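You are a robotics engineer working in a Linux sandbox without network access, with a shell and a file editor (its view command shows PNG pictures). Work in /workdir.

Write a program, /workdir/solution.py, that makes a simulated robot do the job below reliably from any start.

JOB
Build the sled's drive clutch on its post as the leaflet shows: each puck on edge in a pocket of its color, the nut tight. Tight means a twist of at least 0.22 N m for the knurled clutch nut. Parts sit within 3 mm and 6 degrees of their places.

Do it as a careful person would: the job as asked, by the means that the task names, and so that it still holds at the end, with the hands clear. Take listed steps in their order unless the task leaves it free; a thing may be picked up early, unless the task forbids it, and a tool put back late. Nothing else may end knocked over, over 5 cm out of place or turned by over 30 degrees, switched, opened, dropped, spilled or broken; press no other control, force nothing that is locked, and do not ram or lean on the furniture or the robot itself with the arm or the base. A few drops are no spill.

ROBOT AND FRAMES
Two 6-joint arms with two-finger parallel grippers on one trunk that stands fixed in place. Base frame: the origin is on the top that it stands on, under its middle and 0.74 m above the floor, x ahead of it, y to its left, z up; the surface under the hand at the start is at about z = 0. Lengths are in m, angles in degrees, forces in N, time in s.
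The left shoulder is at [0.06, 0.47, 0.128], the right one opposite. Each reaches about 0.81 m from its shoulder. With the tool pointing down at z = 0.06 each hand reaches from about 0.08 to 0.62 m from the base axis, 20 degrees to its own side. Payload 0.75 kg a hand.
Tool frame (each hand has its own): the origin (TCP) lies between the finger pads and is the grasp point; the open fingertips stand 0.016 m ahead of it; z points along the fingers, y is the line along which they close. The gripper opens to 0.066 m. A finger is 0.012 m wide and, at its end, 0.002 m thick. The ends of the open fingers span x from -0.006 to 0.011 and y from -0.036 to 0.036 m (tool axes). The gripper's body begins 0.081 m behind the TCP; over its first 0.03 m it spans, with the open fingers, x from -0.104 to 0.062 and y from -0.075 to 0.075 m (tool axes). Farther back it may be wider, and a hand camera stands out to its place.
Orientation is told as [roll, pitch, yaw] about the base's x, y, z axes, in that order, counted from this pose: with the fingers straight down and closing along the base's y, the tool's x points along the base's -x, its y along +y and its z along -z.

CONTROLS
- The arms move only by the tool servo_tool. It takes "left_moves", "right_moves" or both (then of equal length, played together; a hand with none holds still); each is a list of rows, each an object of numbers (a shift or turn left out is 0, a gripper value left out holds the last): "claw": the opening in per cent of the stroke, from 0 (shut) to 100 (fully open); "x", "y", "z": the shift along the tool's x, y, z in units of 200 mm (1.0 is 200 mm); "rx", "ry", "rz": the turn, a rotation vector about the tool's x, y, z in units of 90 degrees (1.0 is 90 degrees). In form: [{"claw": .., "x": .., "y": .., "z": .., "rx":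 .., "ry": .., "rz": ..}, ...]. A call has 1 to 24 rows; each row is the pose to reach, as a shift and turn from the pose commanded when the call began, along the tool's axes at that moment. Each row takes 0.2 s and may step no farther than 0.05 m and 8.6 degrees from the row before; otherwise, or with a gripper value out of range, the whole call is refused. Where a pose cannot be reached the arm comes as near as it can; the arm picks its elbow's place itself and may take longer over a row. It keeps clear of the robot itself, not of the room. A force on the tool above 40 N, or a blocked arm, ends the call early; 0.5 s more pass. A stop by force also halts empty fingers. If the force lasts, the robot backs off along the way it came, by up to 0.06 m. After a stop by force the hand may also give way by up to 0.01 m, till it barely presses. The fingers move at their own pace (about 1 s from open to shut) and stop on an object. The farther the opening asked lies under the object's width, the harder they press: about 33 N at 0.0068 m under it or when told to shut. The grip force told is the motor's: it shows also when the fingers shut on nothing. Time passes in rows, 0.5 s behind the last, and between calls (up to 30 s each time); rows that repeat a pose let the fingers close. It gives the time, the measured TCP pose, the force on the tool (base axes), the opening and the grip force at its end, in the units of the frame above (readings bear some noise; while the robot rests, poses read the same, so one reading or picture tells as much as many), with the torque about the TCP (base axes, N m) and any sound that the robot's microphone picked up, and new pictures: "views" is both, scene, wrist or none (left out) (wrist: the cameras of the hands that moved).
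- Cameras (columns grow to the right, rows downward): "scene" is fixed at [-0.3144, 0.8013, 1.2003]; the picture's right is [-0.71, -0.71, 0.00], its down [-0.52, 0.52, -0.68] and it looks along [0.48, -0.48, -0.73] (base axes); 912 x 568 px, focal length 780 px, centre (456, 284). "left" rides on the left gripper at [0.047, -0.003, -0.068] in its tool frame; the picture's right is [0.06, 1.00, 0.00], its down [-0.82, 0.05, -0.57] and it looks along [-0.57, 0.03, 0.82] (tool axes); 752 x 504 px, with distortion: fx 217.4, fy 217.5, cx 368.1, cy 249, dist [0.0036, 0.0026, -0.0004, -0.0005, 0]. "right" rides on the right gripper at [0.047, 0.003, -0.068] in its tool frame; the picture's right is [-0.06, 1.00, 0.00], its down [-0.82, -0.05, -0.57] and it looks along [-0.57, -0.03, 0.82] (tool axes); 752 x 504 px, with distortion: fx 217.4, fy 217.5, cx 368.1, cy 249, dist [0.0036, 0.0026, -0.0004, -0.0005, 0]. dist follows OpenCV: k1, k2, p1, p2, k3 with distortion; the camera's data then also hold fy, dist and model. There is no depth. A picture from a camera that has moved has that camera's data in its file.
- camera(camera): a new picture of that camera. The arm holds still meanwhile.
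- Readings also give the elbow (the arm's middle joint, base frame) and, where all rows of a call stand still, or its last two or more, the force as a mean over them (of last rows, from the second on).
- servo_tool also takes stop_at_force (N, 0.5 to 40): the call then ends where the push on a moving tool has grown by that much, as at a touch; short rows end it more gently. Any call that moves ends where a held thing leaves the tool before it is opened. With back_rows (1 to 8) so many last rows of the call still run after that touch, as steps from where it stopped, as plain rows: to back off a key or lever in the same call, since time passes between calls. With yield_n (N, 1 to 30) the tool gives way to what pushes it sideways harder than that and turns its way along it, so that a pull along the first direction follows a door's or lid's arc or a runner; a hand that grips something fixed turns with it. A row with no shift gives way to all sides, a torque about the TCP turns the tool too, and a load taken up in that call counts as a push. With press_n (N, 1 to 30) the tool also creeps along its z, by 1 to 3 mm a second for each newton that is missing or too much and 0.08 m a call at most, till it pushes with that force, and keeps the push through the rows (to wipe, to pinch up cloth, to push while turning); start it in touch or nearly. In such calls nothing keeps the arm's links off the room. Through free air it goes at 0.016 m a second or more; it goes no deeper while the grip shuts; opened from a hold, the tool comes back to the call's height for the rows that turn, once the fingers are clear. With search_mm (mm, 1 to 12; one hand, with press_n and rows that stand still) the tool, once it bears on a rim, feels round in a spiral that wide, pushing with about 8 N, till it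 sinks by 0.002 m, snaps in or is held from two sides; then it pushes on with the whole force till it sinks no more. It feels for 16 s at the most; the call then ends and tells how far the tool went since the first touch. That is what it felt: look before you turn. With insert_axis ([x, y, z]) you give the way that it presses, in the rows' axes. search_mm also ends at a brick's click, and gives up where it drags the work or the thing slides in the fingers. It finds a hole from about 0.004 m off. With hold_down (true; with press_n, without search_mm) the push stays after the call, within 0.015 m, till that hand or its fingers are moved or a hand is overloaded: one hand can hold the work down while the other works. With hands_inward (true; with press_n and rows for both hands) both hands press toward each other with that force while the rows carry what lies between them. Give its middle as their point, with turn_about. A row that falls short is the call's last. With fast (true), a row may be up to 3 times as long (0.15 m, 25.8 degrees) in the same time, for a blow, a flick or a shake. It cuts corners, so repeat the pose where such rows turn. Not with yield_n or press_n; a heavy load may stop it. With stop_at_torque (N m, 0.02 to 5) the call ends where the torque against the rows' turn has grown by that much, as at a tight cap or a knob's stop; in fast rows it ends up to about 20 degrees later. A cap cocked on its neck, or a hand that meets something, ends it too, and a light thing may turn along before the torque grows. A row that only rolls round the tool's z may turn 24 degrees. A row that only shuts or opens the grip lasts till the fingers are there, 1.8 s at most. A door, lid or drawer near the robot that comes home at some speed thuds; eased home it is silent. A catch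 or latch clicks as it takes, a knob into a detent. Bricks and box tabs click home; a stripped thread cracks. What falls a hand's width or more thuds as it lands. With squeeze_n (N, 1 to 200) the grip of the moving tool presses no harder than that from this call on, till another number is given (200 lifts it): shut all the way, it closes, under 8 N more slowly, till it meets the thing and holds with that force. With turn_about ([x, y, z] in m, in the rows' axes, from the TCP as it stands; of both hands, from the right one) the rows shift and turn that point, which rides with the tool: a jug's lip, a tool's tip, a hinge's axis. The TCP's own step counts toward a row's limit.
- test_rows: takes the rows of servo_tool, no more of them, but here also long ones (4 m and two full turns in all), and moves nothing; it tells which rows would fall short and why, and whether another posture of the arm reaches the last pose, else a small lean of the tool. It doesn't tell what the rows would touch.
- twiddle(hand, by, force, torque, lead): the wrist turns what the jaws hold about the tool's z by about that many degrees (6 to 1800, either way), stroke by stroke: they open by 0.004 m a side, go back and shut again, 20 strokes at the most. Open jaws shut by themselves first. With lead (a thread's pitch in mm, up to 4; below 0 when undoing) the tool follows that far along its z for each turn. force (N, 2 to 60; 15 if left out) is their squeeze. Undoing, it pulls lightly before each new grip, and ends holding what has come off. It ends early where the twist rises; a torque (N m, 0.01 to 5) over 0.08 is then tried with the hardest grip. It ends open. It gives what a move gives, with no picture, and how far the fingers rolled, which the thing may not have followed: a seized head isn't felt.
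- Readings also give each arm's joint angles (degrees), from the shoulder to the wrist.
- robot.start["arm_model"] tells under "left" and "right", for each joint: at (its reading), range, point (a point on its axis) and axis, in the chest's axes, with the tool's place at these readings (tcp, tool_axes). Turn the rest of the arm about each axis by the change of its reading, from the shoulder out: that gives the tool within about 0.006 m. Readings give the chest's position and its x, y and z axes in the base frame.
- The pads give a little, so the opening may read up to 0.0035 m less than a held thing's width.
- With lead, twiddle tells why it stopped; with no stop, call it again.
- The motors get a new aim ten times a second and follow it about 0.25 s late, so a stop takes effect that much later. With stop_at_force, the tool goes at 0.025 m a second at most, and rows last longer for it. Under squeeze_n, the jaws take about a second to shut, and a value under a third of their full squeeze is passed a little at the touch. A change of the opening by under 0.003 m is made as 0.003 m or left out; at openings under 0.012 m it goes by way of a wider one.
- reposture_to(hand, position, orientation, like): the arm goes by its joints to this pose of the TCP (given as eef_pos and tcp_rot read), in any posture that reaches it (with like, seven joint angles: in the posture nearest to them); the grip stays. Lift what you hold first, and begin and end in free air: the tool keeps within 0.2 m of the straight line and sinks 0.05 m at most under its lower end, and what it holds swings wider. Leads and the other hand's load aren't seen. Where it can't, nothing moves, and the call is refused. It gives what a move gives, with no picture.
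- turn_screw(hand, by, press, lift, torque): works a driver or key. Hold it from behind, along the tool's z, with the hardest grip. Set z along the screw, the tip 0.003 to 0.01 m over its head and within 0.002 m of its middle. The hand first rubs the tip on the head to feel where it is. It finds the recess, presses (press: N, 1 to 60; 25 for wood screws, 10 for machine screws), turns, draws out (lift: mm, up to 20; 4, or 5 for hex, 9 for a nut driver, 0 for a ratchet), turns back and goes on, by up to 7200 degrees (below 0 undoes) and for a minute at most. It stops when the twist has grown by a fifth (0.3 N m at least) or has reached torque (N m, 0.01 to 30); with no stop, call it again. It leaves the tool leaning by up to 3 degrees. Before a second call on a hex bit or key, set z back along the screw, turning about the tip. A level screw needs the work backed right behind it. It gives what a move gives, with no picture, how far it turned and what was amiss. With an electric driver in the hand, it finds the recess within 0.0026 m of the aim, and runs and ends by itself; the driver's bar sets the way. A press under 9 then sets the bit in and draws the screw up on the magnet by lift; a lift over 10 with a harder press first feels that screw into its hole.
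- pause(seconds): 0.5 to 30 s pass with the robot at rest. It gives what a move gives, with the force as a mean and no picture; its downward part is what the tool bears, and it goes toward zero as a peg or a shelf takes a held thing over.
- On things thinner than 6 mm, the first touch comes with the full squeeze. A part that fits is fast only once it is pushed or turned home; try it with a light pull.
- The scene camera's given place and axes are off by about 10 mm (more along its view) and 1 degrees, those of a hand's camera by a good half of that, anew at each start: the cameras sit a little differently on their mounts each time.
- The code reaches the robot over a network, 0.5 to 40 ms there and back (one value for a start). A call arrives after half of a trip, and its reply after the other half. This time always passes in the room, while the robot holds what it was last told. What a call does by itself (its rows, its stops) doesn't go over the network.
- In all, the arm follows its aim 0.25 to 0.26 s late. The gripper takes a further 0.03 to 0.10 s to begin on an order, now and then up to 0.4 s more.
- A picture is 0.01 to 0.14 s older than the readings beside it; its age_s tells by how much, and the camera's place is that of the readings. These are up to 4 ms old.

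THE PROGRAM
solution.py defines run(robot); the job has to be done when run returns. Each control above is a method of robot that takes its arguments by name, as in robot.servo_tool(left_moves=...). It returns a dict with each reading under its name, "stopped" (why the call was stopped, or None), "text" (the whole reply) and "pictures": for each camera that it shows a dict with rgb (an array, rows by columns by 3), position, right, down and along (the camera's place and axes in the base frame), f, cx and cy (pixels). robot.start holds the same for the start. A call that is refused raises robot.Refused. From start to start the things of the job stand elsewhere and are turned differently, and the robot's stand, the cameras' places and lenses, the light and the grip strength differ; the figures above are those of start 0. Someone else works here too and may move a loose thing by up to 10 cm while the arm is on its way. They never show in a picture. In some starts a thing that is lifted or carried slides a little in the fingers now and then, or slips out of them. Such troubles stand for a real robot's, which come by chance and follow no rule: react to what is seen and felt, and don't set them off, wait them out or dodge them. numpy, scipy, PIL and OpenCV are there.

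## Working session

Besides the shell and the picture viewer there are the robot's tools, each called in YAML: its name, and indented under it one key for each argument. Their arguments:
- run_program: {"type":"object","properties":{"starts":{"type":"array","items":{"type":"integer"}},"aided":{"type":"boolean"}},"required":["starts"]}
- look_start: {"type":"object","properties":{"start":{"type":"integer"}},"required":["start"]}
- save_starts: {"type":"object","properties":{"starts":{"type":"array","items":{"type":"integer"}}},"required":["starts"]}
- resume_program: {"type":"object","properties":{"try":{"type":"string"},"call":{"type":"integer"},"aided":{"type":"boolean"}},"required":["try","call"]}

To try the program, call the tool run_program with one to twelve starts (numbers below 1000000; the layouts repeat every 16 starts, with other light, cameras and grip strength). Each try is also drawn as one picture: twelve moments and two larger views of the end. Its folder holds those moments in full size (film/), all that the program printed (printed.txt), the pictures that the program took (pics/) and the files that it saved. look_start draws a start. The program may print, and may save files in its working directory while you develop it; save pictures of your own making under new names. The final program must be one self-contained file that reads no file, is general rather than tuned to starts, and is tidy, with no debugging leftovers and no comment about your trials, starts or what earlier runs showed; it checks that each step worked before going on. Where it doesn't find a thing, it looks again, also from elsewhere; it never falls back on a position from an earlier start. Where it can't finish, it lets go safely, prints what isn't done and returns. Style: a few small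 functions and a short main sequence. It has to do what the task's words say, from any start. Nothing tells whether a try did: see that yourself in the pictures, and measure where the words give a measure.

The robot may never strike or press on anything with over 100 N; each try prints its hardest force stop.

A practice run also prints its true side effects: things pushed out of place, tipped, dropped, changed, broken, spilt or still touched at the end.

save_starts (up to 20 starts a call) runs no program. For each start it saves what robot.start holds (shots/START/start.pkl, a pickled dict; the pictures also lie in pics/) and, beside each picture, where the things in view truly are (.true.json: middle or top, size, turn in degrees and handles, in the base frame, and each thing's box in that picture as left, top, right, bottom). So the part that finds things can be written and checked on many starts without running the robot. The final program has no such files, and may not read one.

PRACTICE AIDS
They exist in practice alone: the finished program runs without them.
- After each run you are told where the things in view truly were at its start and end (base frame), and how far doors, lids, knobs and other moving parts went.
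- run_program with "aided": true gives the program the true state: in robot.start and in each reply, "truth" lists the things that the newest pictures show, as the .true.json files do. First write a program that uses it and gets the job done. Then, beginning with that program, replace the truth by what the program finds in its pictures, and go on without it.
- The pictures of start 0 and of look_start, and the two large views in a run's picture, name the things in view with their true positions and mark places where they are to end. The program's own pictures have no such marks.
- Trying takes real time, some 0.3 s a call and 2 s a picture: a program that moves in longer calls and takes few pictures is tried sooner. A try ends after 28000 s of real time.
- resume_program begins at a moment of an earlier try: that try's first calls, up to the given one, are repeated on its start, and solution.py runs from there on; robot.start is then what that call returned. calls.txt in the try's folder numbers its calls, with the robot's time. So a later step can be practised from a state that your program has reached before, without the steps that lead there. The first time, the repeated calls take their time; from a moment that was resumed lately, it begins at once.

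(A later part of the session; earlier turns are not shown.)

```bash
cd /workdir/dev/src; cat 25_find.py 30_arm.py
```

```text
# ---------------------------------------------------------------- finding things

RAIL_TOP, PUCK_AXIS = 14 * MM, 19 * MM       # heights at which the thin rings and the pucks are laid out
TURNS = np.linspace(0, 2 * np.pi, 36, endpoint=False)


class Thing:
    """A part and where it is."""

    def __init__(self, part, place, match=0.0):
        self.part, self.place, self.match = part, place, match

    @property
    def spot(self):
        return self.place[:3, 3] * (1, 1, 0)

    @property
    def top(self):
        return max(carry(self.place, circle(r, h, TURNS))[:, 2].max() for r, h in self.part.profile)

    def overlaps(self, other):
        return norm(self.spot - other.spot) < 0.75 * (self.part.radius + other.part.radius)


def cells_around(middle, half, step):
    ticks = np.arange(-half, half, step)
    return np.stack(np.broadcast_arrays(middle[0] + ticks[:, None], middle[1] + ticks, middle[2]), -1)


def peaks(cells, score, least, count):
    found = (score == cv2.dilate(score, np.ones((11, 11)))) & (score > least)
    return cells[found][np.argsort(-score[found])[:count]]


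def ring_guesses(view, part, middle):
    """Poses at which the picture, seen from above, has rims like those of the part's face."""
    step, height = part.radius / 12, RAIL_TOP * (part in THIN_RINGS)
    cells = cells_around(middle + UP * (height + part.face[2]), 0.34, step)
    pixels = view.project(cells)
    image = cv2.GaussianBlur(sample(view.image, pixels), (0, 0), 0.7)
    slope = np.gradient(image, axis=0) + 1j * np.gradient(image, axis=1)
    clear = cv2.erode(np.uint8(sample(view.clear, pixels) > 0.99), np.ones((3, 3)))
    edges = clear * (slope ** 2).sum(2) / ((abs(slope) ** 2).sum(2) + (0.06 * (image.mean(2) + 30)) ** 2)
    x, y = np.mgrid[-15:16, -15:16]
    rims = sum(np.exp(-(np.hypot(x, y) - r / step) ** 2 / 1.5) for r in part.face[:2])
    rims = rims / rims.sum() * np.exp(2j * np.arctan2(y, x))
    score = cv2.filter2D(edges.real.copy(), -1, rims.real) + cv2.filter2D(edges.imag.copy(), -1, rims.imag)
    return [pose(cell - UP * part.face[2]) for cell in peaks(cells, score, 0.18, 5)]


def puck_poses(spot, axis_height):
    """How a puck may lie at a spot: on edge, turned in several ways, or flat."""
    on_edge = [pose(spot + UP * axis_height) @ about(2, yaw * DEG) @ about(0, np.pi / 2) for yaw in range(0, 180, 30)]
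    return on_edge + [pose(spot + UP * 8 * MM)]


def puck_guesses(view, part, middle):
    """Poses for the patches that have a puck's colour."""
    cells = cells_around(middle + UP * PUCK_AXIS, 0.34, 3 * MM)
    share = cv2.GaussianBlur(np.float32(view.colours(cells)[0] == part.colour), (0, 0), 3)
    shifts, guesses = grid((12 * MM, 1.5 * MM), (12 * MM, 1.5 * MM), (0, 1)), []
    for cell in peaks(cells, share, 0.35, 9):
        tries = [best_shift(view, part.outline, place, shifts) for place in puck_poses(cell * (1, 1, 0), PUCK_AXIS)]
        guesses.append(max(tries, key=lambda tried: tried[1])[0])
    return guesses


def is_plausible(view, thing):
    """Whether it is near and mostly in view, has its colour, and has the table around it and not a leaflet."""
    part, place = thing.part, thing.place
    shown = len(visible_edges(view, part.outline, place)[0]) / len(part.outline(carry(inv(place), view.eye))[0])
    face = view.colours(carry(place, circle(part.face[:2].mean(), part.face[2], TURNS)))[0]
    around, paper = view.colours(thing.spot + circle(part.radius + np.array([[0.012], [0.02], [0.03]]), 0, TURNS))
    seen = max(1, np.sum(around >= 0))
    return (thing.match > 0.33 and shown > 0.5 and norm(thing.spot - view.eye) < 0.46 + part.radius
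            and (part in PUCKS or np.sum(face == part.colour) > 0.4 * np.sum(face >= 0))
            and np.sum(around == GREY) > 0.15 * seen and np.sum(paper) < 0.5 * seen)


def measure(view, part, guess, doubt, rise, covers=()):
    """Searches around a guess that may be off by the doubt, and by the rise in height; then fits the outline."""
    step = max(1.3 * norm(guess[:3, 3] - view.eye) / view.focal[0], doubt / 16)
    shifts = grid((doubt, step), (doubt, step), (min(rise, doubt), 3 * step))
    start = best_shift(view, part.outline, guess, shifts, covers)[0]
    spread = [doubt] * 3 + [5 * DEG] * 3 if part in PUCKS else [0.02, 0.02, rise / 3] + [2 * rise] * 3
    return Thing(part, *fit(view, part.outline, guess, spread, covers=covers, start=start))


def find_parts(view, parts, rise):
    """The parts that a view shows. Where several would fit one spot, the best fit counts."""
    middle, found = (view.eye - 0.08 * view.hand[:3, 0]) * (1, 1, 0), []
    for part in parts:
        for guess in (puck_guesses if part in PUCKS else ring_guesses)(view, part, middle):
            found.append(measure(view, part, guess, 0.3 * part.radius, rise))
    return without_rivals([thing for thing in found if is_plausible(view, thing)])


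def without_rivals(things):
    kept = []
    for thing in sorted(things, key=lambda thing: (thing.part.radius > 0.05, thing.match), reverse=True):
        if not any(thing.overlaps(other) for other in kept):
            kept.append(thing)
    return kept


def leaflet_feet(kind, light, grey):
    """Long straight steps from the table's grey up to a brighter grey beyond it, in a picture seen from above."""
    before, beyond = np.roll(light, 1, 0), np.roll(light, -1, 0)
    step = (beyond > 1.08 * before) & (beyond > grey) & (np.roll(kind, 2, 0) == GREY) & (np.roll(kind, -1, 0) == GREY)
    return cv2.morphologyEx(cv2.dilate(np.uint8(step), np.ones((3, 1))), cv2.MORPH_OPEN, np.ones((1, 25)))


def map_table(views):
    """The cells of the table that are the foot of a leaflet, teal (the idler's parts) and wood (rack and rail)."""
    cells = cells_around(np.array([0.4, 0, 0]), 0.8, 4 * MM)[100:290]
    votes, total = np.zeros((3,) + cells.shape[:2]), 1e-9
    for view in views:
        kind = view.colours(cells)[0]
        foot = leaflet_feet(kind, sample(view.image, view.project(cells)).mean(2), view.grey.mean())
        weight = cv2.erode(np.uint8(kind >= 0), np.ones((7, 7))) / norm(cells - view.eye, axis=2) ** 4
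        votes, total = votes + weight * np.stack([foot, kind == TEAL, kind == WARM]), total + weight
    foot, teal, wood = votes / total > 0.3
    _, labels, sizes, _ = cv2.connectedComponentsWithStats(cv2.dilate(np.uint8(foot), np.ones((3, 9))))
    foot &= sizes[labels, cv2.CC_STAT_WIDTH] > 60
    teal = cv2.morphologyEx(np.uint8(teal), cv2.MORPH_OPEN, np.ones((3, 3))) > 0
    return [cells[::3, ::3][found[::3, ::3]] for found in (foot, teal, wood)]


# ---------------------------------------------------------------- the arms

UPPER_ARM, FOREARM, WRIST_TO_TCP = 0.3059, 0.3000, 0.1997
TIPS = pose((3 * MM, 0, 16 * MM))            # the fingertips in the tool frame
DOWN = np.diag([-1.0, 1.0, -1.0, 1.0])       # the tool pointing down
LOWEST = np.array([-170, -85, 14, -165, 25, -168]) * DEG
HIGHEST = np.array([170, 79, 160, 165, 123, 168]) * DEG
FULL_OPENING = 0.066


def hand_pose(position, yaw, lean=0.0):
    """Fingers down, turned by the yaw; with lean they point away from the camera's side."""
    return pose(position) @ about(2, yaw) @ about(1, -lean) @ DOWN


class Arm:
    """One arm. Joints: bearing, upper arm from upright, elbow, forearm roll, wrist pitch, wrist roll."""

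    def __init__(self, robot, side):
        self.robot, self.side = robot, side
        self.shoulder = np.array([0.06, 0.47 if side == "left" else -0.47, 0.128])
        self.error = np.zeros(8)       # six joint offsets and two sags, which the readings lack
        self.sightings = []            # what calibrate() goes by
        self.read(robot.start)
        picture = robot.start["pictures"][side]
        camera = pose(picture["position"])
        camera[:3, :3] = Rotation.from_matrix(np.c_[picture["right"], picture["down"], picture["along"]]).as_matrix()
        self.mount = inv(self.forward(self.joints) @ TIPS) @ camera
        self.bias = np.zeros(6)        # what the commands need beyond friction, as with a load
        self.held = None               # the thing in the fingers, placed in the hand's frame
        self.reset()

    def read(self, reply):
        tool = pose(reply[self.side + "_eef_pos"])
        tool[:3, :3] = Rotation.from_euler("xyz", reply[self.side + "_tcp_rot"], degrees=True).as_matrix()
        self.joints = self.inverse(tool @ DOWN)
        self.opening = reply[self.side + "_opening"]
        self.reply = reply

    def forward(self, q):
        elbow = pose(self.shoulder) @ about(2, q[0]) @ about(1, q[1]) @ pose(UP * UPPER_ARM)
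        wrist = elbow @ about(1, q[2]) @ pose(UP * FOREARM)
        return wrist @ about(2, q[3]) @ about(1, q[4]) @ about(2, q[5]) @ pose(UP * WRIST_TO_TCP)

    def forearm(self, hand):
        """Points along the middle of the arm, from the wrist back to the middle of the upper arm."""
        q = self.inverse(hand @ inv(TIPS))
        upper = carry(about(2, q[0]) @ about(1, q[1]), UP * UPPER_ARM)
        wrist = carry(hand @ inv(TIPS), -UP * WRIST_TO_TCP)
        return np.vstack([np.linspace(wrist, self.shoulder + upper, 16), self.shoulder + np.linspace(upper, upper / 2, 8)])

    def inverse(self, tool):
        """The joints for a tool pose; beyond reach, the elbow comes out straight."""
        x, y, z = carry(tool, -UP * WRIST_TO_TCP) - self.shoulder
        elbow = np.arccos(np.clip((x * x + y * y + z * z - UPPER_ARM ** 2 - FOREARM ** 2)
                                  / (2 * UPPER_ARM * FOREARM), -1, 1))
        bearing = np.arctan2(y, x)
        upper = np.arctan2(np.hypot(x, y), z) - np.arctan2(FOREARM * np.sin(elbow), UPPER_ARM + FOREARM * np.cos(elbow))
        wrist = (about(1, -upper - elbow) @ about(2, -bearing) @ tool)[:3, :3]
        return np.array([bearing, upper, elbow, np.arctan2(wrist[1, 2], wrist[0, 2]),
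                         np.arccos(np.clip(wrist[2, 2], -1, 1)), np.arctan2(wrist[2, 1], -wrist[2, 0])])

    @staticmethod
    def levers(q):
        """How hard the arm's weight turns the shoulder and the elbow."""
        return 1.5 * np.sin(q[1]) + np.sin(q[1] + q[2]), np.sin(q[1] + q[2])

    def friction(self, q):
        """The middle and half the width of the band in which a command doesn't move each joint."""
        half = np.array([0.2, 0.25 + 0.42 * abs(self.levers(q)[0]), 0.38, 0.1, 0.2, 0.17]) * DEG
        return half * (0, -1, -1, 0, 0, 0), half

    def bend(self, q, error):
        return error[:6] + np.r_[0, error[6:] * self.levers(q), 0, 0, 0]

    def hand_at(self, q, error=None):
        return self.forward(q + self.bend(q, self.error if error is None else error)) @ TIPS

    @property
    def hand(self):
        return self.hand_at(self.joints)

    def joints_for(self, hand):
        true = self.inverse(hand @ inv(TIPS))
        return true - self.bend(true - self.bend(true, self.error), self.error)

    def reaches(self, hand, margin=0.0):
        q = self.joints_for(hand)
        return bool(np.all(q > LOWEST + margin * np.array([0, 0, 1, 0, 0, 0])) and np.all(q < HIGHEST)
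                    and self.inverse(hand @ inv(TIPS))[2] > 0)

    def within_reach(self, hand):
        """The pose, drawn toward the shoulder if the arm would have to stretch for it."""
        x, y, z = carry(hand @ inv(TIPS), -UP * WRIST_TO_TCP) - self.shoulder
        elbow = LOWEST[2] + self.error[2] + self.error[7]
        limit = np.sqrt(UPPER_ARM ** 2 + FOREARM ** 2 + 2 * UPPER_ARM * FOREARM * np.cos(elbow) - z * z)
        return pose(np.array([x, y, 0]) * min(0, limit / np.hypot(x, y) - 1)) @ hand

    def resting_command(self):
        return self.joints + self.friction(self.joints)[0] + self.bias

    def bearing(self, point):
        return np.arctan2(point[1] - self.shoulder[1], point[0] - self.shoulder[0])

    def reset(self):
        """Gives the motors a known aim again, since rows count from the last one."""
        self.command, self.adrift = self.resting_command(), False
        tool = self.forward(self.command)
        turn = Rotation.from_matrix((tool @ DOWN)[:3, :3]).as_euler("xyz", degrees=True)
        self.read(self.robot.reposture_to(hand=self.side, position=tool[:3, 3].tolist(), orientation=turn.tolist(),
                                          like=self.reply[self.side + "_joint angles"]))

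    def send(self, commands, claw=None, **options):
        """Plays joint commands as rows."""
        for first in range(0, len(commands), 24):
            origin, rows = inv(self.forward(self.command)), []
            for self.command in commands[first:first + 24]:
                step = origin @ self.forward(self.command)
                values = np.r_[step[:3, 3] / 0.2, turn_of(step) / (90 * DEG)]
                rows.append(dict(zip(("x", "y", "z", "rx", "ry", "rz"), values.tolist())))
                if claw is not None:
                    rows[-1]["claw"] = float(np.clip(100 * claw / FULL_OPENING, 0, 100))
            self.read(self.robot.servo_tool(**{self.side + "_moves": rows}, **options))
            if self.reply["stopped"]:
                self.command, self.adrift = self.joints, True
                raise Mishap(f"the {self.side} arm was {self.reply['stopped'].split(';')[0]}")
            if "out of reach" in self.reply["text"]:
                self.reset()
                raise Mishap(f"the {self.side} arm fell short")

    def follow(self, path, claw=None, touching=False, **options):
        """Takes the joints along a path, leading each by its friction, and learns from what they miss."""
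        commands, last, way = [], self.joints, np.zeros(6)
        for q in path:
            moving = abs(q - last) > 0.05 * DEG
            way, last = np.where(moving, np.sign(q - last), way), np.where(moving, q, last)
            middle, half = self.friction(q)
            commands.append(q + middle + way * half + self.bias)
        self.send(commands + [commands[-1]] * 2 + [q + middle + self.bias], claw, **options)
        if not touching:
            self.bias = self.bias + 0.6 * abs(way) * (q - self.joints)

    def line(self, start, goal, step):
        """Joints along the straight way between two poses; the hand turns the way its wrist can."""
        q_start, q_goal = self.joints_for(start), self.joints_for(goal)
        yaw = (q_goal - q_start) @ (1, 0, 0, 0, 0, -1)
        rest = turn_of(inv(start) @ about(2, -yaw) @ goal)
        count = int(max(norm(goal[:3, 3] - start[:3, 3]) / step, (abs(yaw) + norm(rest)) / (6 * DEG))) + 1
        path = []
        for share in np.arange(1, count + 1) / count:
            hand = about(2, share * yaw) @ start @ pose(turn=share * rest)
            hand[:3, 3] = start[:3, 3] + share * (goal[:3, 3] - start[:3, 3])
            path.append(np.clip(self.joints_for(self.within_reach(hand)), LOWEST - DEG, HIGHEST))
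        return path

    def move(self, *goals, step=0.022, claw=None, touching=False):
        starts = (self.hand,) + goals
        self.follow([q for a, b in zip(starts, goals) for q in self.line(a, b, step)], claw, touching)

    def touch_down(self, goal, doubt):
        """Feels its way down to a surface that lies within the doubt of the goal."""
        for _ in range(3):
            with suppress(Mishap):
                self.follow(self.line(self.hand, raised(goal, -doubt), 1.5 * MM), touching=True, stop_at_force=8)
            if self.hand[2, 3] < goal[2, 3] + doubt:
                return

    def settle(self, goal, tolerance=0.9 * MM, tries=4):
        """Comes down onto the goal until the fingertips end close to it: the joints stick in smaller steps."""
        for _ in range(tries):
            miss = goal[:3, 3] - self.hand[:3, 3]
            if norm(miss * (1, 1, 0.4)) < tolerance:
                return
            self.move(raised(goal, 6 * MM), goal, step=4 * MM)

    def roll_by(self, angle):
        self.send([self.command + np.eye(6)[5] * angle * share for share in (0.25, 0.5, 0.75, 1, 1, 1)])

    def set_jaws(self, opening):
        self.send([self.command] * 6, opening)

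    def picture(self):
        return self.robot.camera(camera=self.side)["pictures"][self.side]

    def view_of(self, picture, joints):
        hand = self.hand_at(joints)
        view = View(picture, hand @ self.mount, hand, self.opening, self.grey)
        view.mask_fingers()
        view.joints = joints
        return view

    def look(self):
        return self.view_of(self.picture(), self.joints)

    def find_mount(self, pictures):
        """Finds how the camera sits on the hand: in the mean of several pictures only the fingers are sharp."""
        mean = dict(pictures[0], rgb=np.mean([picture["rgb"] for picture in pictures], 0))
        view, outline = View(mean, self.mount, np.eye(4), self.opening), finger_outline(self.opening)
        shifts = grid((12 * MM, 0.8 * MM), (12 * MM, 0.8 * MM), (24 * MM, 2 * MM)) @ self.mount[:3, :3].T
        start = best_shift(view, outline, np.eye(4), shifts)[0]
        hand, match = fit(view, outline, np.eye(4), [0.01] * 3 + [0.3 * DEG] * 3, start=start)
        if match < 0.4:
            raise Trouble(f"the {self.side} camera doesn't show the fingers")
        self.mount = inv(hand) @ self.mount
        self.grey = np.median([picture["rgb"][:200] for picture in pictures], (0, 1, 2))   # mostly the table

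    def note(self, view, thing, height, landmark=None):
        """Keeps a sighting of a thing that is known to stand level at this height, for calibrate()."""
        part = thing.part
        middle = thing.place @ pose(UP * part.face[2])
        spread = 0.5 * MM + 0.3 * norm(middle[:3, 3] - view.eye) ** 2 / view.focal[0] / part.radius
        self.sightings.append((view.joints, inv(view.hand) @ middle, height + part.face[2], spread,
                               part.radius > 0.05, landmark))

    def calibrate(self, known=()):
        """Finds the joint errors by which sighted things stand level, at their heights, and stay in one place."""
        def misfit(error):
            rows, landmarks = [error / (np.array([1, 1.5, 1.5, 1.5, 1.5, 1.5, 0.7, 0.7]) * DEG)], {}
            for joints, seen, height, spread, wide, landmark in self.sightings:
                place = self.hand_at(joints, error) @ seen
                rows.append(np.r_[(place[2, 3] - height) / spread, wide * place[:2, 2] / (spread * 8)])
                if landmark:
                    landmarks.setdefault(landmark, []).append((*place[:2, 3], 1 / spread))
            for landmark, places in landmarks.items():
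                places = np.array(places)
                middle = known[landmark][:2] if landmark in known else np.average(places[:, :2], 0, places[:, 2] ** 2)
                rows.append(((places[:, :2] - middle) * places[:, 2:]).ravel())
            return np.concatenate(rows)
        self.error = least_squares(misfit, self.error, loss="soft_l1", x_scale=DEG, max_nfev=25).x
```

```bash
cd /workdir/dev/src; cat 40_bench.py 50_handle.py
```

```text
# ---------------------------------------------------------------- the bench

CARRY_HEIGHT = 0.2
STOCK = {POST: 1, BUSHING: 1, WHITE_WASHER: 1, SHEAVE: 1, SEAT: 2, SPRING: 1, RED_PUCK: 3, BLUE_PUCK: 3, COLLAR: 1,
         COVER: 1, STEEL_WASHER: 1, NUT: 1}
SURVEY = {"left": [(0.20, 0.50, 0), (0.40, 0.50, 15), (0.38, 0.20, 15), (0.28, 0.18, 0), (0.15, 0.18, 0)],  # x, y, lean
          "right": [(0.38, -0.36, 25), (0.38, -0.15, 15), (0.28, -0.13, 0), (0.15, -0.18, 0), (0.27, -0.36, 0)]}
ROBOT_PARTS = [(0, 0, 0.055, 0.05), (0, 0, 0.03, 1), (0.06, 0.47, 0.11, 0.03), (0.06, -0.47, 0.11, 0.03)]


def block(xs, ys, depths):
    """Points that fill a box in the hand's frame (mm); depths count back from the fingertips."""
    ticks = [np.linspace(low, high, 1 + int(np.ceil((high - low) / 16))) for low, high in (xs, ys, depths)]
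    return np.stack(np.meshgrid(*ticks), -1).reshape(-1, 3) * (MM, MM, -MM)


GRIPPER = np.vstack([block((-28, 22), (-85, 85), (97, 127)), block((-107, -28), (-22, 22), (111, 151)),
                     block((22, 62), (-22, 22), (72, 130))])
FINGER_BODY = np.vstack([block((-5 - 0.42 * depth, 5 + 0.27 * depth), (0, 2 + 0.5 * depth), (depth, depth))
                         for depth in range(0, 81, 16)])


def posts(cells, radius, top):
    return np.c_[cells[:, :2], np.tile((radius, top), (len(cells), 1))]


def clearance(points, obstacles, most=0.05):
    """How far these points keep from obstacles, which are upright cylinders: x, y, radius and top."""
    extent = most + obstacles[:, 2] + norm(np.ptp(points[:, :2], axis=0))
    near = obstacles[norm(obstacles[:, :2] - points[0, :2], axis=1) < extent]
    beside = np.hypot(points[:, :1] - near[:, 0], points[:, 1:2] - near[:, 1]) - near[:, 2]
    return np.maximum(beside, points[:, 2:] - near[:, 3]).min(initial=most)


def room_for(arm, hand, opening, obstacles):
    """The clearance of the gripper, the arm and the fingers in this pose; the fingers may pass closer."""
    fingers = np.vstack([finger_points(FINGER_BODY, opening, side) for side in (-1, 1)])
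    return min(clearance(carry(hand, GRIPPER), obstacles), clearance(carry(hand, fingers), obstacles) + 0.012,
               clearance(arm.forearm(hand), obstacles + (0, 0, 0.03, 0.03)))


class Bench:
    """The two arms and what is known of the things around them."""

    def __init__(self, robot):
        self.left, self.right = Arm(robot, "left"), Arm(robot, "right")
        self.busy = self.left                  # the arm that last set out
        self.things = []                       # the post and the parts that are still loose
        self.mounted = []                      # the parts on the post, placed in its frame
        self.fixtures = np.array(ROBOT_PARTS)
        self.wood = np.zeros((0, 4))
        self.rail = np.pi / 2                  # the direction of the rail under the thin rings
        self.front = 0.42                      # up to this x, no leaflet is in a raised hand's way

    @property
    def post(self):
        return next(thing for thing in self.things if thing.part is POST)

    @property
    def stack(self):
        """The post and all that is on it, as (part, pose) pairs."""
        return [(POST, self.post.place)] + [(thing.part, self.post.place @ thing.place) for thing in self.mounted]

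    def count(self, part):
        return sum(thing.part is part for thing in self.things + self.mounted)

    def obstacles(self, without=None, finished=False):
        """All that is in a hand's way now, or will be when the clutch is finished."""
        rows = [(*self.post.spot[:2], thing.part.radius, thing.top) for thing in self.mounted]
        rows += [(*self.post.spot[:2], 0.075, 0.12), (*self.post.spot[:2], 0.026, 0.137)] * finished
        for thing in self.things:
            if thing.part is POST:
                rows += [(*thing.spot[:2], POST.radius, 0.036), (*thing.spot[:2], 12.5 * MM, POST.height)]
            elif thing is not without:
                rows.append((*thing.spot[:2], thing.part.radius, thing.top))
        return np.vstack([self.fixtures] + rows)

    # ------------------------------------------------------------ getting about

    def travel(self, arm, goal, claw=None):
        """Up, back from the leaflets and the camera's pole, across, and down; the other arm makes way."""
        self.park(self.left if arm is self.right else self.right)
        self.busy = arm
        if arm.adrift:
            arm.reset()
        arm.move(*self.way(arm, goal), goal, claw=claw)

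    def way(self, arm, goal):
        def lifted(hand, low=-1.0, high=1.0):
            x, y, z = hand[:3, 3]
            return arm.within_reach(pose((np.clip(x, low, high) - x, 0, max(0.0, CARRY_HEIGHT - z))) @ hand)
        start = arm.hand
        if norm((inv(start) @ goal)[:3, 3]) < 0.05 and norm(turn_of(inv(start) @ goal)) < 5 * DEG:
            return []
        return [lifted(start), lifted(start, 0.19, self.front), lifted(goal, 0.19, self.front), lifted(goal)]

    def park(self, arm):
        rest = hand_pose((0.25, 0.9 * arm.shoulder[1], 0.28), 0)
        if norm(rest[:3, 3] - arm.hand[:3, 3]) > 0.03:
            arm.move(*self.way(arm, rest), rest, claw=FULL_OPENING)

    # ------------------------------------------------------------ looking about

    def survey(self):
        """Looks over the table with both hands, corrects their readings, and maps what stands there."""
        shots = {self.left: [], self.right: []}
        for arm in (self.right, self.left):
            for x, y, lean in SURVEY[arm.side]:
                self.park(self.left if arm is self.right else self.right)
                arm.move(hand_pose((x, y, 0.22), 0, lean * DEG))
                shots[arm].append((arm.picture(), arm.joints))
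        self.take_stock(shots)
        for part in STOCK:
            self.look_for(part, np.array([self.front + 0.1, -0.2, 0]))
        self.find_rail()

    def find_rail(self):
        rings = np.array([thing.spot[:2] for thing in self.things if thing.part in THIN_RINGS])
        cells = self.wood[norm(self.wood[:, None, :2] - rings, axis=2).min(1) < 0.04, :2]
        points = np.vstack([rings, cells])
        self.rail = np.arctan2(*np.linalg.svd(points - points.mean(0))[2][0, ::-1])

    def take_stock(self, shots):
        for arm, taken in shots.items():
            arm.find_mount([picture for picture, _ in taken])
            self.level(arm, taken, 24 * MM)
        self.map_fixtures(shots)
        found = self.level(self.left, shots[self.left], 9 * MM)
        known = {thing.part: thing.spot for thing in self.vote(found)}
        self.things = self.vote(found + self.level(self.right, shots[self.right], 9 * MM, known))
        self.map_fixtures(shots)

    def level(self, arm, shots, rise, known=()):
        """Calibrates an arm by what its pictures show, and gives all that they show."""
        arm.sightings, found = [], []
        for shot in shots:
            view = arm.view_of(*shot)
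            for thing in self.parts_in(view, rise):
                found.append((view, thing))
                if thing.match > 0.5 and thing.part in RINGS:
                    arm.note(view, thing, RAIL_TOP * (thing.part in THIN_RINGS), STOCK[thing.part] == 1 and thing.part)
        arm.calibrate(known)
        return [Thing(thing.part, arm.hand_at(view.joints) @ inv(view.hand) @ thing.place, thing.match)
                for view, thing in found]

    def parts_in(self, view, rise=9 * MM):
        """What a view shows on the table: not a leaflet's drawing, the idler's hub or a part on the post."""
        covers = self.stack if self.mounted else []
        return [thing for thing in find_parts(view, RINGS + PUCKS * (rise < 0.01), rise)
                if clearance(thing.spot[None] + UP * 0.02, self.fixtures) > 0.015
                and not np.any(hidden(view, thing.spot[None], covers))]

    def look_at(self, spot):
        """Looks down on a spot from the nearer hand and adds what was missing."""
        arm = self.left if spot[1] > 0 else self.right
        lean = np.clip(1.3 * (spot[0] - 0.2), 0, 28 * DEG)
        hand = arm.within_reach(hand_pose(spot + (-0.25 * np.tan(lean), 0, CARRY_HEIGHT), 0, lean))
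        if arm.reaches(hand, -DEG) and room_for(arm, hand, FULL_OPENING, self.fixtures) > 0.02:
            self.travel(arm, hand, FULL_OPENING)
            for thing in sorted(self.parts_in(arm.look()), key=lambda thing: -thing.match):
                if (thing.match > 0.42 and self.count(thing.part) < STOCK[thing.part]
                        and not any(thing.overlaps(other) for other in self.things)):
                    self.things.append(thing)

    def look_for(self, part, near):
        """Looks at a spot and then farther and farther from it, till no part of this kind is missing."""
        spots = [np.array([x, y, 0]) for x in (0.13, 0.3, 0.47, 0.64) for y in (-0.5, -0.3, -0.1, 0.1, 0.3, 0.55)]
        for spot in [near] + sorted(spots, key=lambda spot: norm(spot - near)):
            if self.count(part) < STOCK[part]:
                self.look_at(spot)
        if self.count(part) < STOCK[part]:
            raise Trouble(f"the {part.name} can't be found")

    def map_fixtures(self, shots):
        feet, teal, wood = map_table([arm.view_of(*shot) for arm, taken in shots.items() for shot in taken])
        leaflets = [posts(feet + (back, 0, 0), 8 * MM, min(0.3, 3 * back)) for back in np.arange(0.008, 0.21, 0.016)]
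        self.fixtures = np.vstack([ROBOT_PARTS, posts(teal, 0.012, 0.045), *leaflets])
        self.wood = posts(wood, 8 * MM, RAIL_TOP)
        self.front = feet[:, 0].min(initial=0.6) - 0.03

    @staticmethod
    def vote(found):
        """Merges sightings into things; each spot goes to the part that most pictures vouch for."""
        merged, kept = [], []
        for thing in found:
            same = [other for other in found if other.part is thing.part and other.overlaps(thing)]
            if thing.match == max(other.match for other in same):
                merged.append(Thing(thing.part, thing.place, sum(other.match - 0.25 for other in same)))
        for thing in without_rivals(merged):
            if sum(other.part is thing.part for other in kept) < STOCK[thing.part]:
                kept.append(thing)
        return kept


# ---------------------------------------------------------------- picking up and putting down

HOVER = 0.03          # of the fingertips over a part, for the last look
ENOUGH_ROOM = 8 * MM
ANY_LEAN = (0, 10, 20, 30)


def jaws_for(part):
    return min(FULL_OPENING, part.width + 0.02)


def on_edge(thing):
    return abs(thing.place[2, 2]) < 0.5


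def corner(hand):
    """How far the lower corners of the fingertips lie under their middle."""
    return abs(hand[2, 0]) * 5 * MM


def on_rail(thing):
    return thing.part in THIN_RINGS and thing.place[2, 3] > RAIL_TOP / 2


def grip_pose(thing, yaw, lean):
    hand = hand_pose(thing.spot + UP * (thing.top - thing.part.depth), yaw, lean)
    if thing.part in THIN_RINGS:
        return raised(hand, corner(hand) / 2 if on_rail(thing) else corner(hand) + thing.place[2, 3] - hand[2, 3])
    return hand


def grip_yaw(thing, wanted):
    """A ring may be gripped at any yaw, a puck by its faces only."""
    if not on_edge(thing):
        return wanted
    across = np.arctan2(thing.place[0, 2], -thing.place[1, 2])
    return across + np.pi * np.round((wanted - across) / np.pi)


def best_grip(bench, arm, thing, leans, finished=False):
    """The room at the best grip of a thing (below 0 if there is none), and the hand's yaw and lean for it."""
    options, bearing = [(-1.0, -1.0, 0.0, 0.0)], arm.bearing(thing.spot)
    obstacles = bench.obstacles(thing, finished)
    for yaw in {grip_yaw(thing, bearing + turn * DEG) for turn in range(-150, 151, 10)}:
        if on_rail(thing) and thing.part.radius * abs(np.cos(yaw - bench.rail)) < 18 * MM:
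            continue        # the fingertips would meet the rail's ridges
        for lean in np.array(leans) * DEG:
            hand = grip_pose(thing, yaw, lean)
            if arm.reaches(hand, 8 * DEG) and arm.reaches(raised(hand, thing.part.depth + HOVER)):
                room = room_for(arm, hand, jaws_for(thing.part), obstacles)
                strain = 12 * abs(lean) + 2 * abs(yaw - bearing) + 30 * max(0, 40 * DEG - arm.joints_for(hand)[2])
                options.append((min(room, 0.02) - strain * MM, room, yaw, lean))
    return max(options)[1:]


def holds(arm, part):
    return abs(arm.opening - part.width + 1.2 * MM) < 3.5 * MM


def pick_up(bench, arm, thing, leans):
    """Takes a thing after a close look at it; gives it placed in the hand's frame."""
    part = thing.part
    for _ in range(3):
        room, yaw, lean = best_grip(bench, arm, thing, leans)
        if room < 0:
            raise Mishap(f"no room to take the {part.name}")
        bench.travel(arm, raised(grip_pose(thing, yaw, lean), part.depth + HOVER), jaws_for(part))
        view, expected = arm.look(), thing.spot
        guesses = [thing.place] + (puck_poses(thing.spot, PUCK_AXIS) if part in PUCKS else [])
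        seen = max((measure(view, part, guess, 0.02, 0.012, bench.stack) for guess in guesses), key=lambda it: it.match)
        LOG("seen", view, seen)
        if not is_plausible(view, seen):
            bench.things.remove(thing)
            raise Mishap(f"the {part.name} isn't where it was")
        thing.place = seen.place
        if norm(thing.spot - expected) < 0.015 and abs(grip_yaw(thing, yaw) - yaw) < 12 * DEG:
            break
    grip = grip_pose(thing, grip_yaw(thing, yaw), lean)
    arm.move(raised(grip, part.depth + 8 * MM), raised(grip, part.depth), step=8 * MM)
    arm.settle(raised(grip, part.depth), 1.5 * MM, 2)
    if part in THIN_RINGS and not on_rail(thing):
        arm.touch_down(grip, 5 * MM)
    else:
        arm.move(grip, step=4 * MM, touching=True)
    arm.set_jaws(0)
    held = Thing(part, inv(arm.hand) @ thing.place)
    held.place[1, 3] = 0
    LOG("gripped", arm, held)
    if not holds(arm, part):
        let_go(arm, part, 0.02, HOVER)
        raise Mishap(f"the {part.name} isn't between the fingers")
    arm.held = held
    bench.things.remove(thing)
    arm.move(raised(grip, HOVER), step=8 * MM)
    return held


def check_hold(arm, view, held):
    """Measures anew how the part sits in the fingers."""
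    part, guess = held.part, view.hand @ held.place
    shifts = grid((7 * MM, 0.7 * MM), (0.7 * MM, 0.7 * MM), (7 * MM, MM)) @ view.hand[:3, :3].T
    start = best_shift(view, part.outline, guess, shifts, toll=25)[0]
    tilt = (1 if part in PUCKS else 5) * DEG
    place, match = fit(view, part.outline, guess, [4 * MM] * 3 + [tilt, tilt, 0.1 * DEG], start=start)
    LOG("held", view, held, place, match)
    if match < 0.3 or not holds(arm, part):
        raise Mishap(f"the {part.name} has shifted in the fingers")
    held.place = inv(view.hand) @ place


def hand_for(held, position, yaw, lean=0.0):
    """The hand's pose that holds a ring level at this position, or a puck on edge with this lean."""
    if held.part in PUCKS:
        return hand_pose(position, yaw, lean) @ pose(-held.place[:3, 3])
    heading = -held.place[0, :3]
    return pose(position) @ about(2, yaw - np.arctan2(heading[1], heading[0])) @ inv(held.place)


def let_go(arm, part, margin, rise):
    arm.bias = arm.bias * (part.radius < 0.05)     # the load is off the arm
    arm.move(arm.hand, touching=True)
    arm.set_jaws(min(FULL_OPENING, part.width + margin))
    arm.held = None
    arm.move(raised(arm.hand, rise), step=8 * MM)


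def free_spot(bench, arm, held, leans):
    """A hand pose that sets a held part down on clear table, where the left hand can take it at any later time."""
    part, obstacles = held.part, bench.obstacles(finished=True)
    spots = grid((0.18, 0.015), (0.42, 0.015), (0, 1)) + (0.27, 0.26, 0)
    effort = np.max([abs(norm(spots - each.shoulder * (1, 1, 0), axis=1) - 0.37) for each in (arm, bench.left)], 0)
    for spot in spots[np.argsort(effort + 0.1 * norm(spots - bench.post.spot, axis=1) * (arm is bench.left))]:
        if clearance(spot[None] - UP, np.vstack([obstacles, bench.wood]), 1) < part.radius + 0.03:
            continue
        for turn, lean in ((0, 0), (0, 20), (-30, 0), (30, 0), (-30, 20), (30, 20), (-60, 20), (60, 20)):
            hand = hand_for(held, spot + UP * part.radius * (part in PUCKS), arm.bearing(spot) + turn * DEG, lean * DEG)
            if (arm.reaches(hand, 15 * DEG) and room_for(arm, hand, jaws_for(part), obstacles) > 2 * ENOUGH_ROOM
                    and best_grip(bench, bench.left, Thing(part, hand @ held.place), leans, True)[0] > 2 * ENOUGH_ROOM):
                return hand
    raise Trouble(f"no free spot for the {part.name}")


def set_aside(bench, arm, held):
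    hand = free_spot(bench, arm, held, (0, 10, 20) if held.part in PUCKS else (0,))
    hand = raised(hand, max(0.0, corner(hand) - hand[2, 3]))
    bench.travel(arm, raised(hand, 0.02))
    arm.touch_down(hand, 8 * MM)
    LOG("aside", arm, held, hand)
    place = arm.hand @ held.place
    place[2, 3] = held.part.radius * (held.part in PUCKS)
    bench.things.append(Thing(held.part, place))
    let_go(arm, held.part, 0.02, 0.04)


def bring_near(bench, thing):
    """Moves a thing into the left hand's reach, with whichever hand has more room at it."""
    arm = max((bench.left, bench.right), key=lambda arm: min(0.012, best_grip(bench, arm, thing, ANY_LEAN)[0]))
    set_aside(bench, arm, pick_up(bench, arm, thing, ANY_LEAN))


def leans_for(part):
    return (0,) if part in (NUT, SHEAVE) else (0, 10, 20, 30) if part in PUCKS else (0, 10, 20)


def fetch(bench, part):
    """Gets a part of this kind into the left hand."""
    for _ in range(3):
        thing = max((thing for thing in bench.things if thing.part is part), key=lambda thing: thing.spot[1])
        if best_grip(bench, bench.left, thing, leans_for(part))[0] > ENOUGH_ROOM:
            return pick_up(bench, bench.left, thing, leans_for(part))
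        bring_near(bench, thing)
    raise Mishap(f"the {part.name} is out of the left hand's reach")


def clear_around_post(bench):
    """Moves away the parts that the growing clutch would wall in."""
    for thing in [thing for thing in bench.things if thing.part not in (POST, BUSHING, WHITE_WASHER, SHEAVE)]:
        if max(best_grip(bench, arm, thing, ANY_LEAN, True)[0] for arm in (bench.left, bench.right)) < ENOUGH_ROOM:
            bring_near(bench, thing)
```

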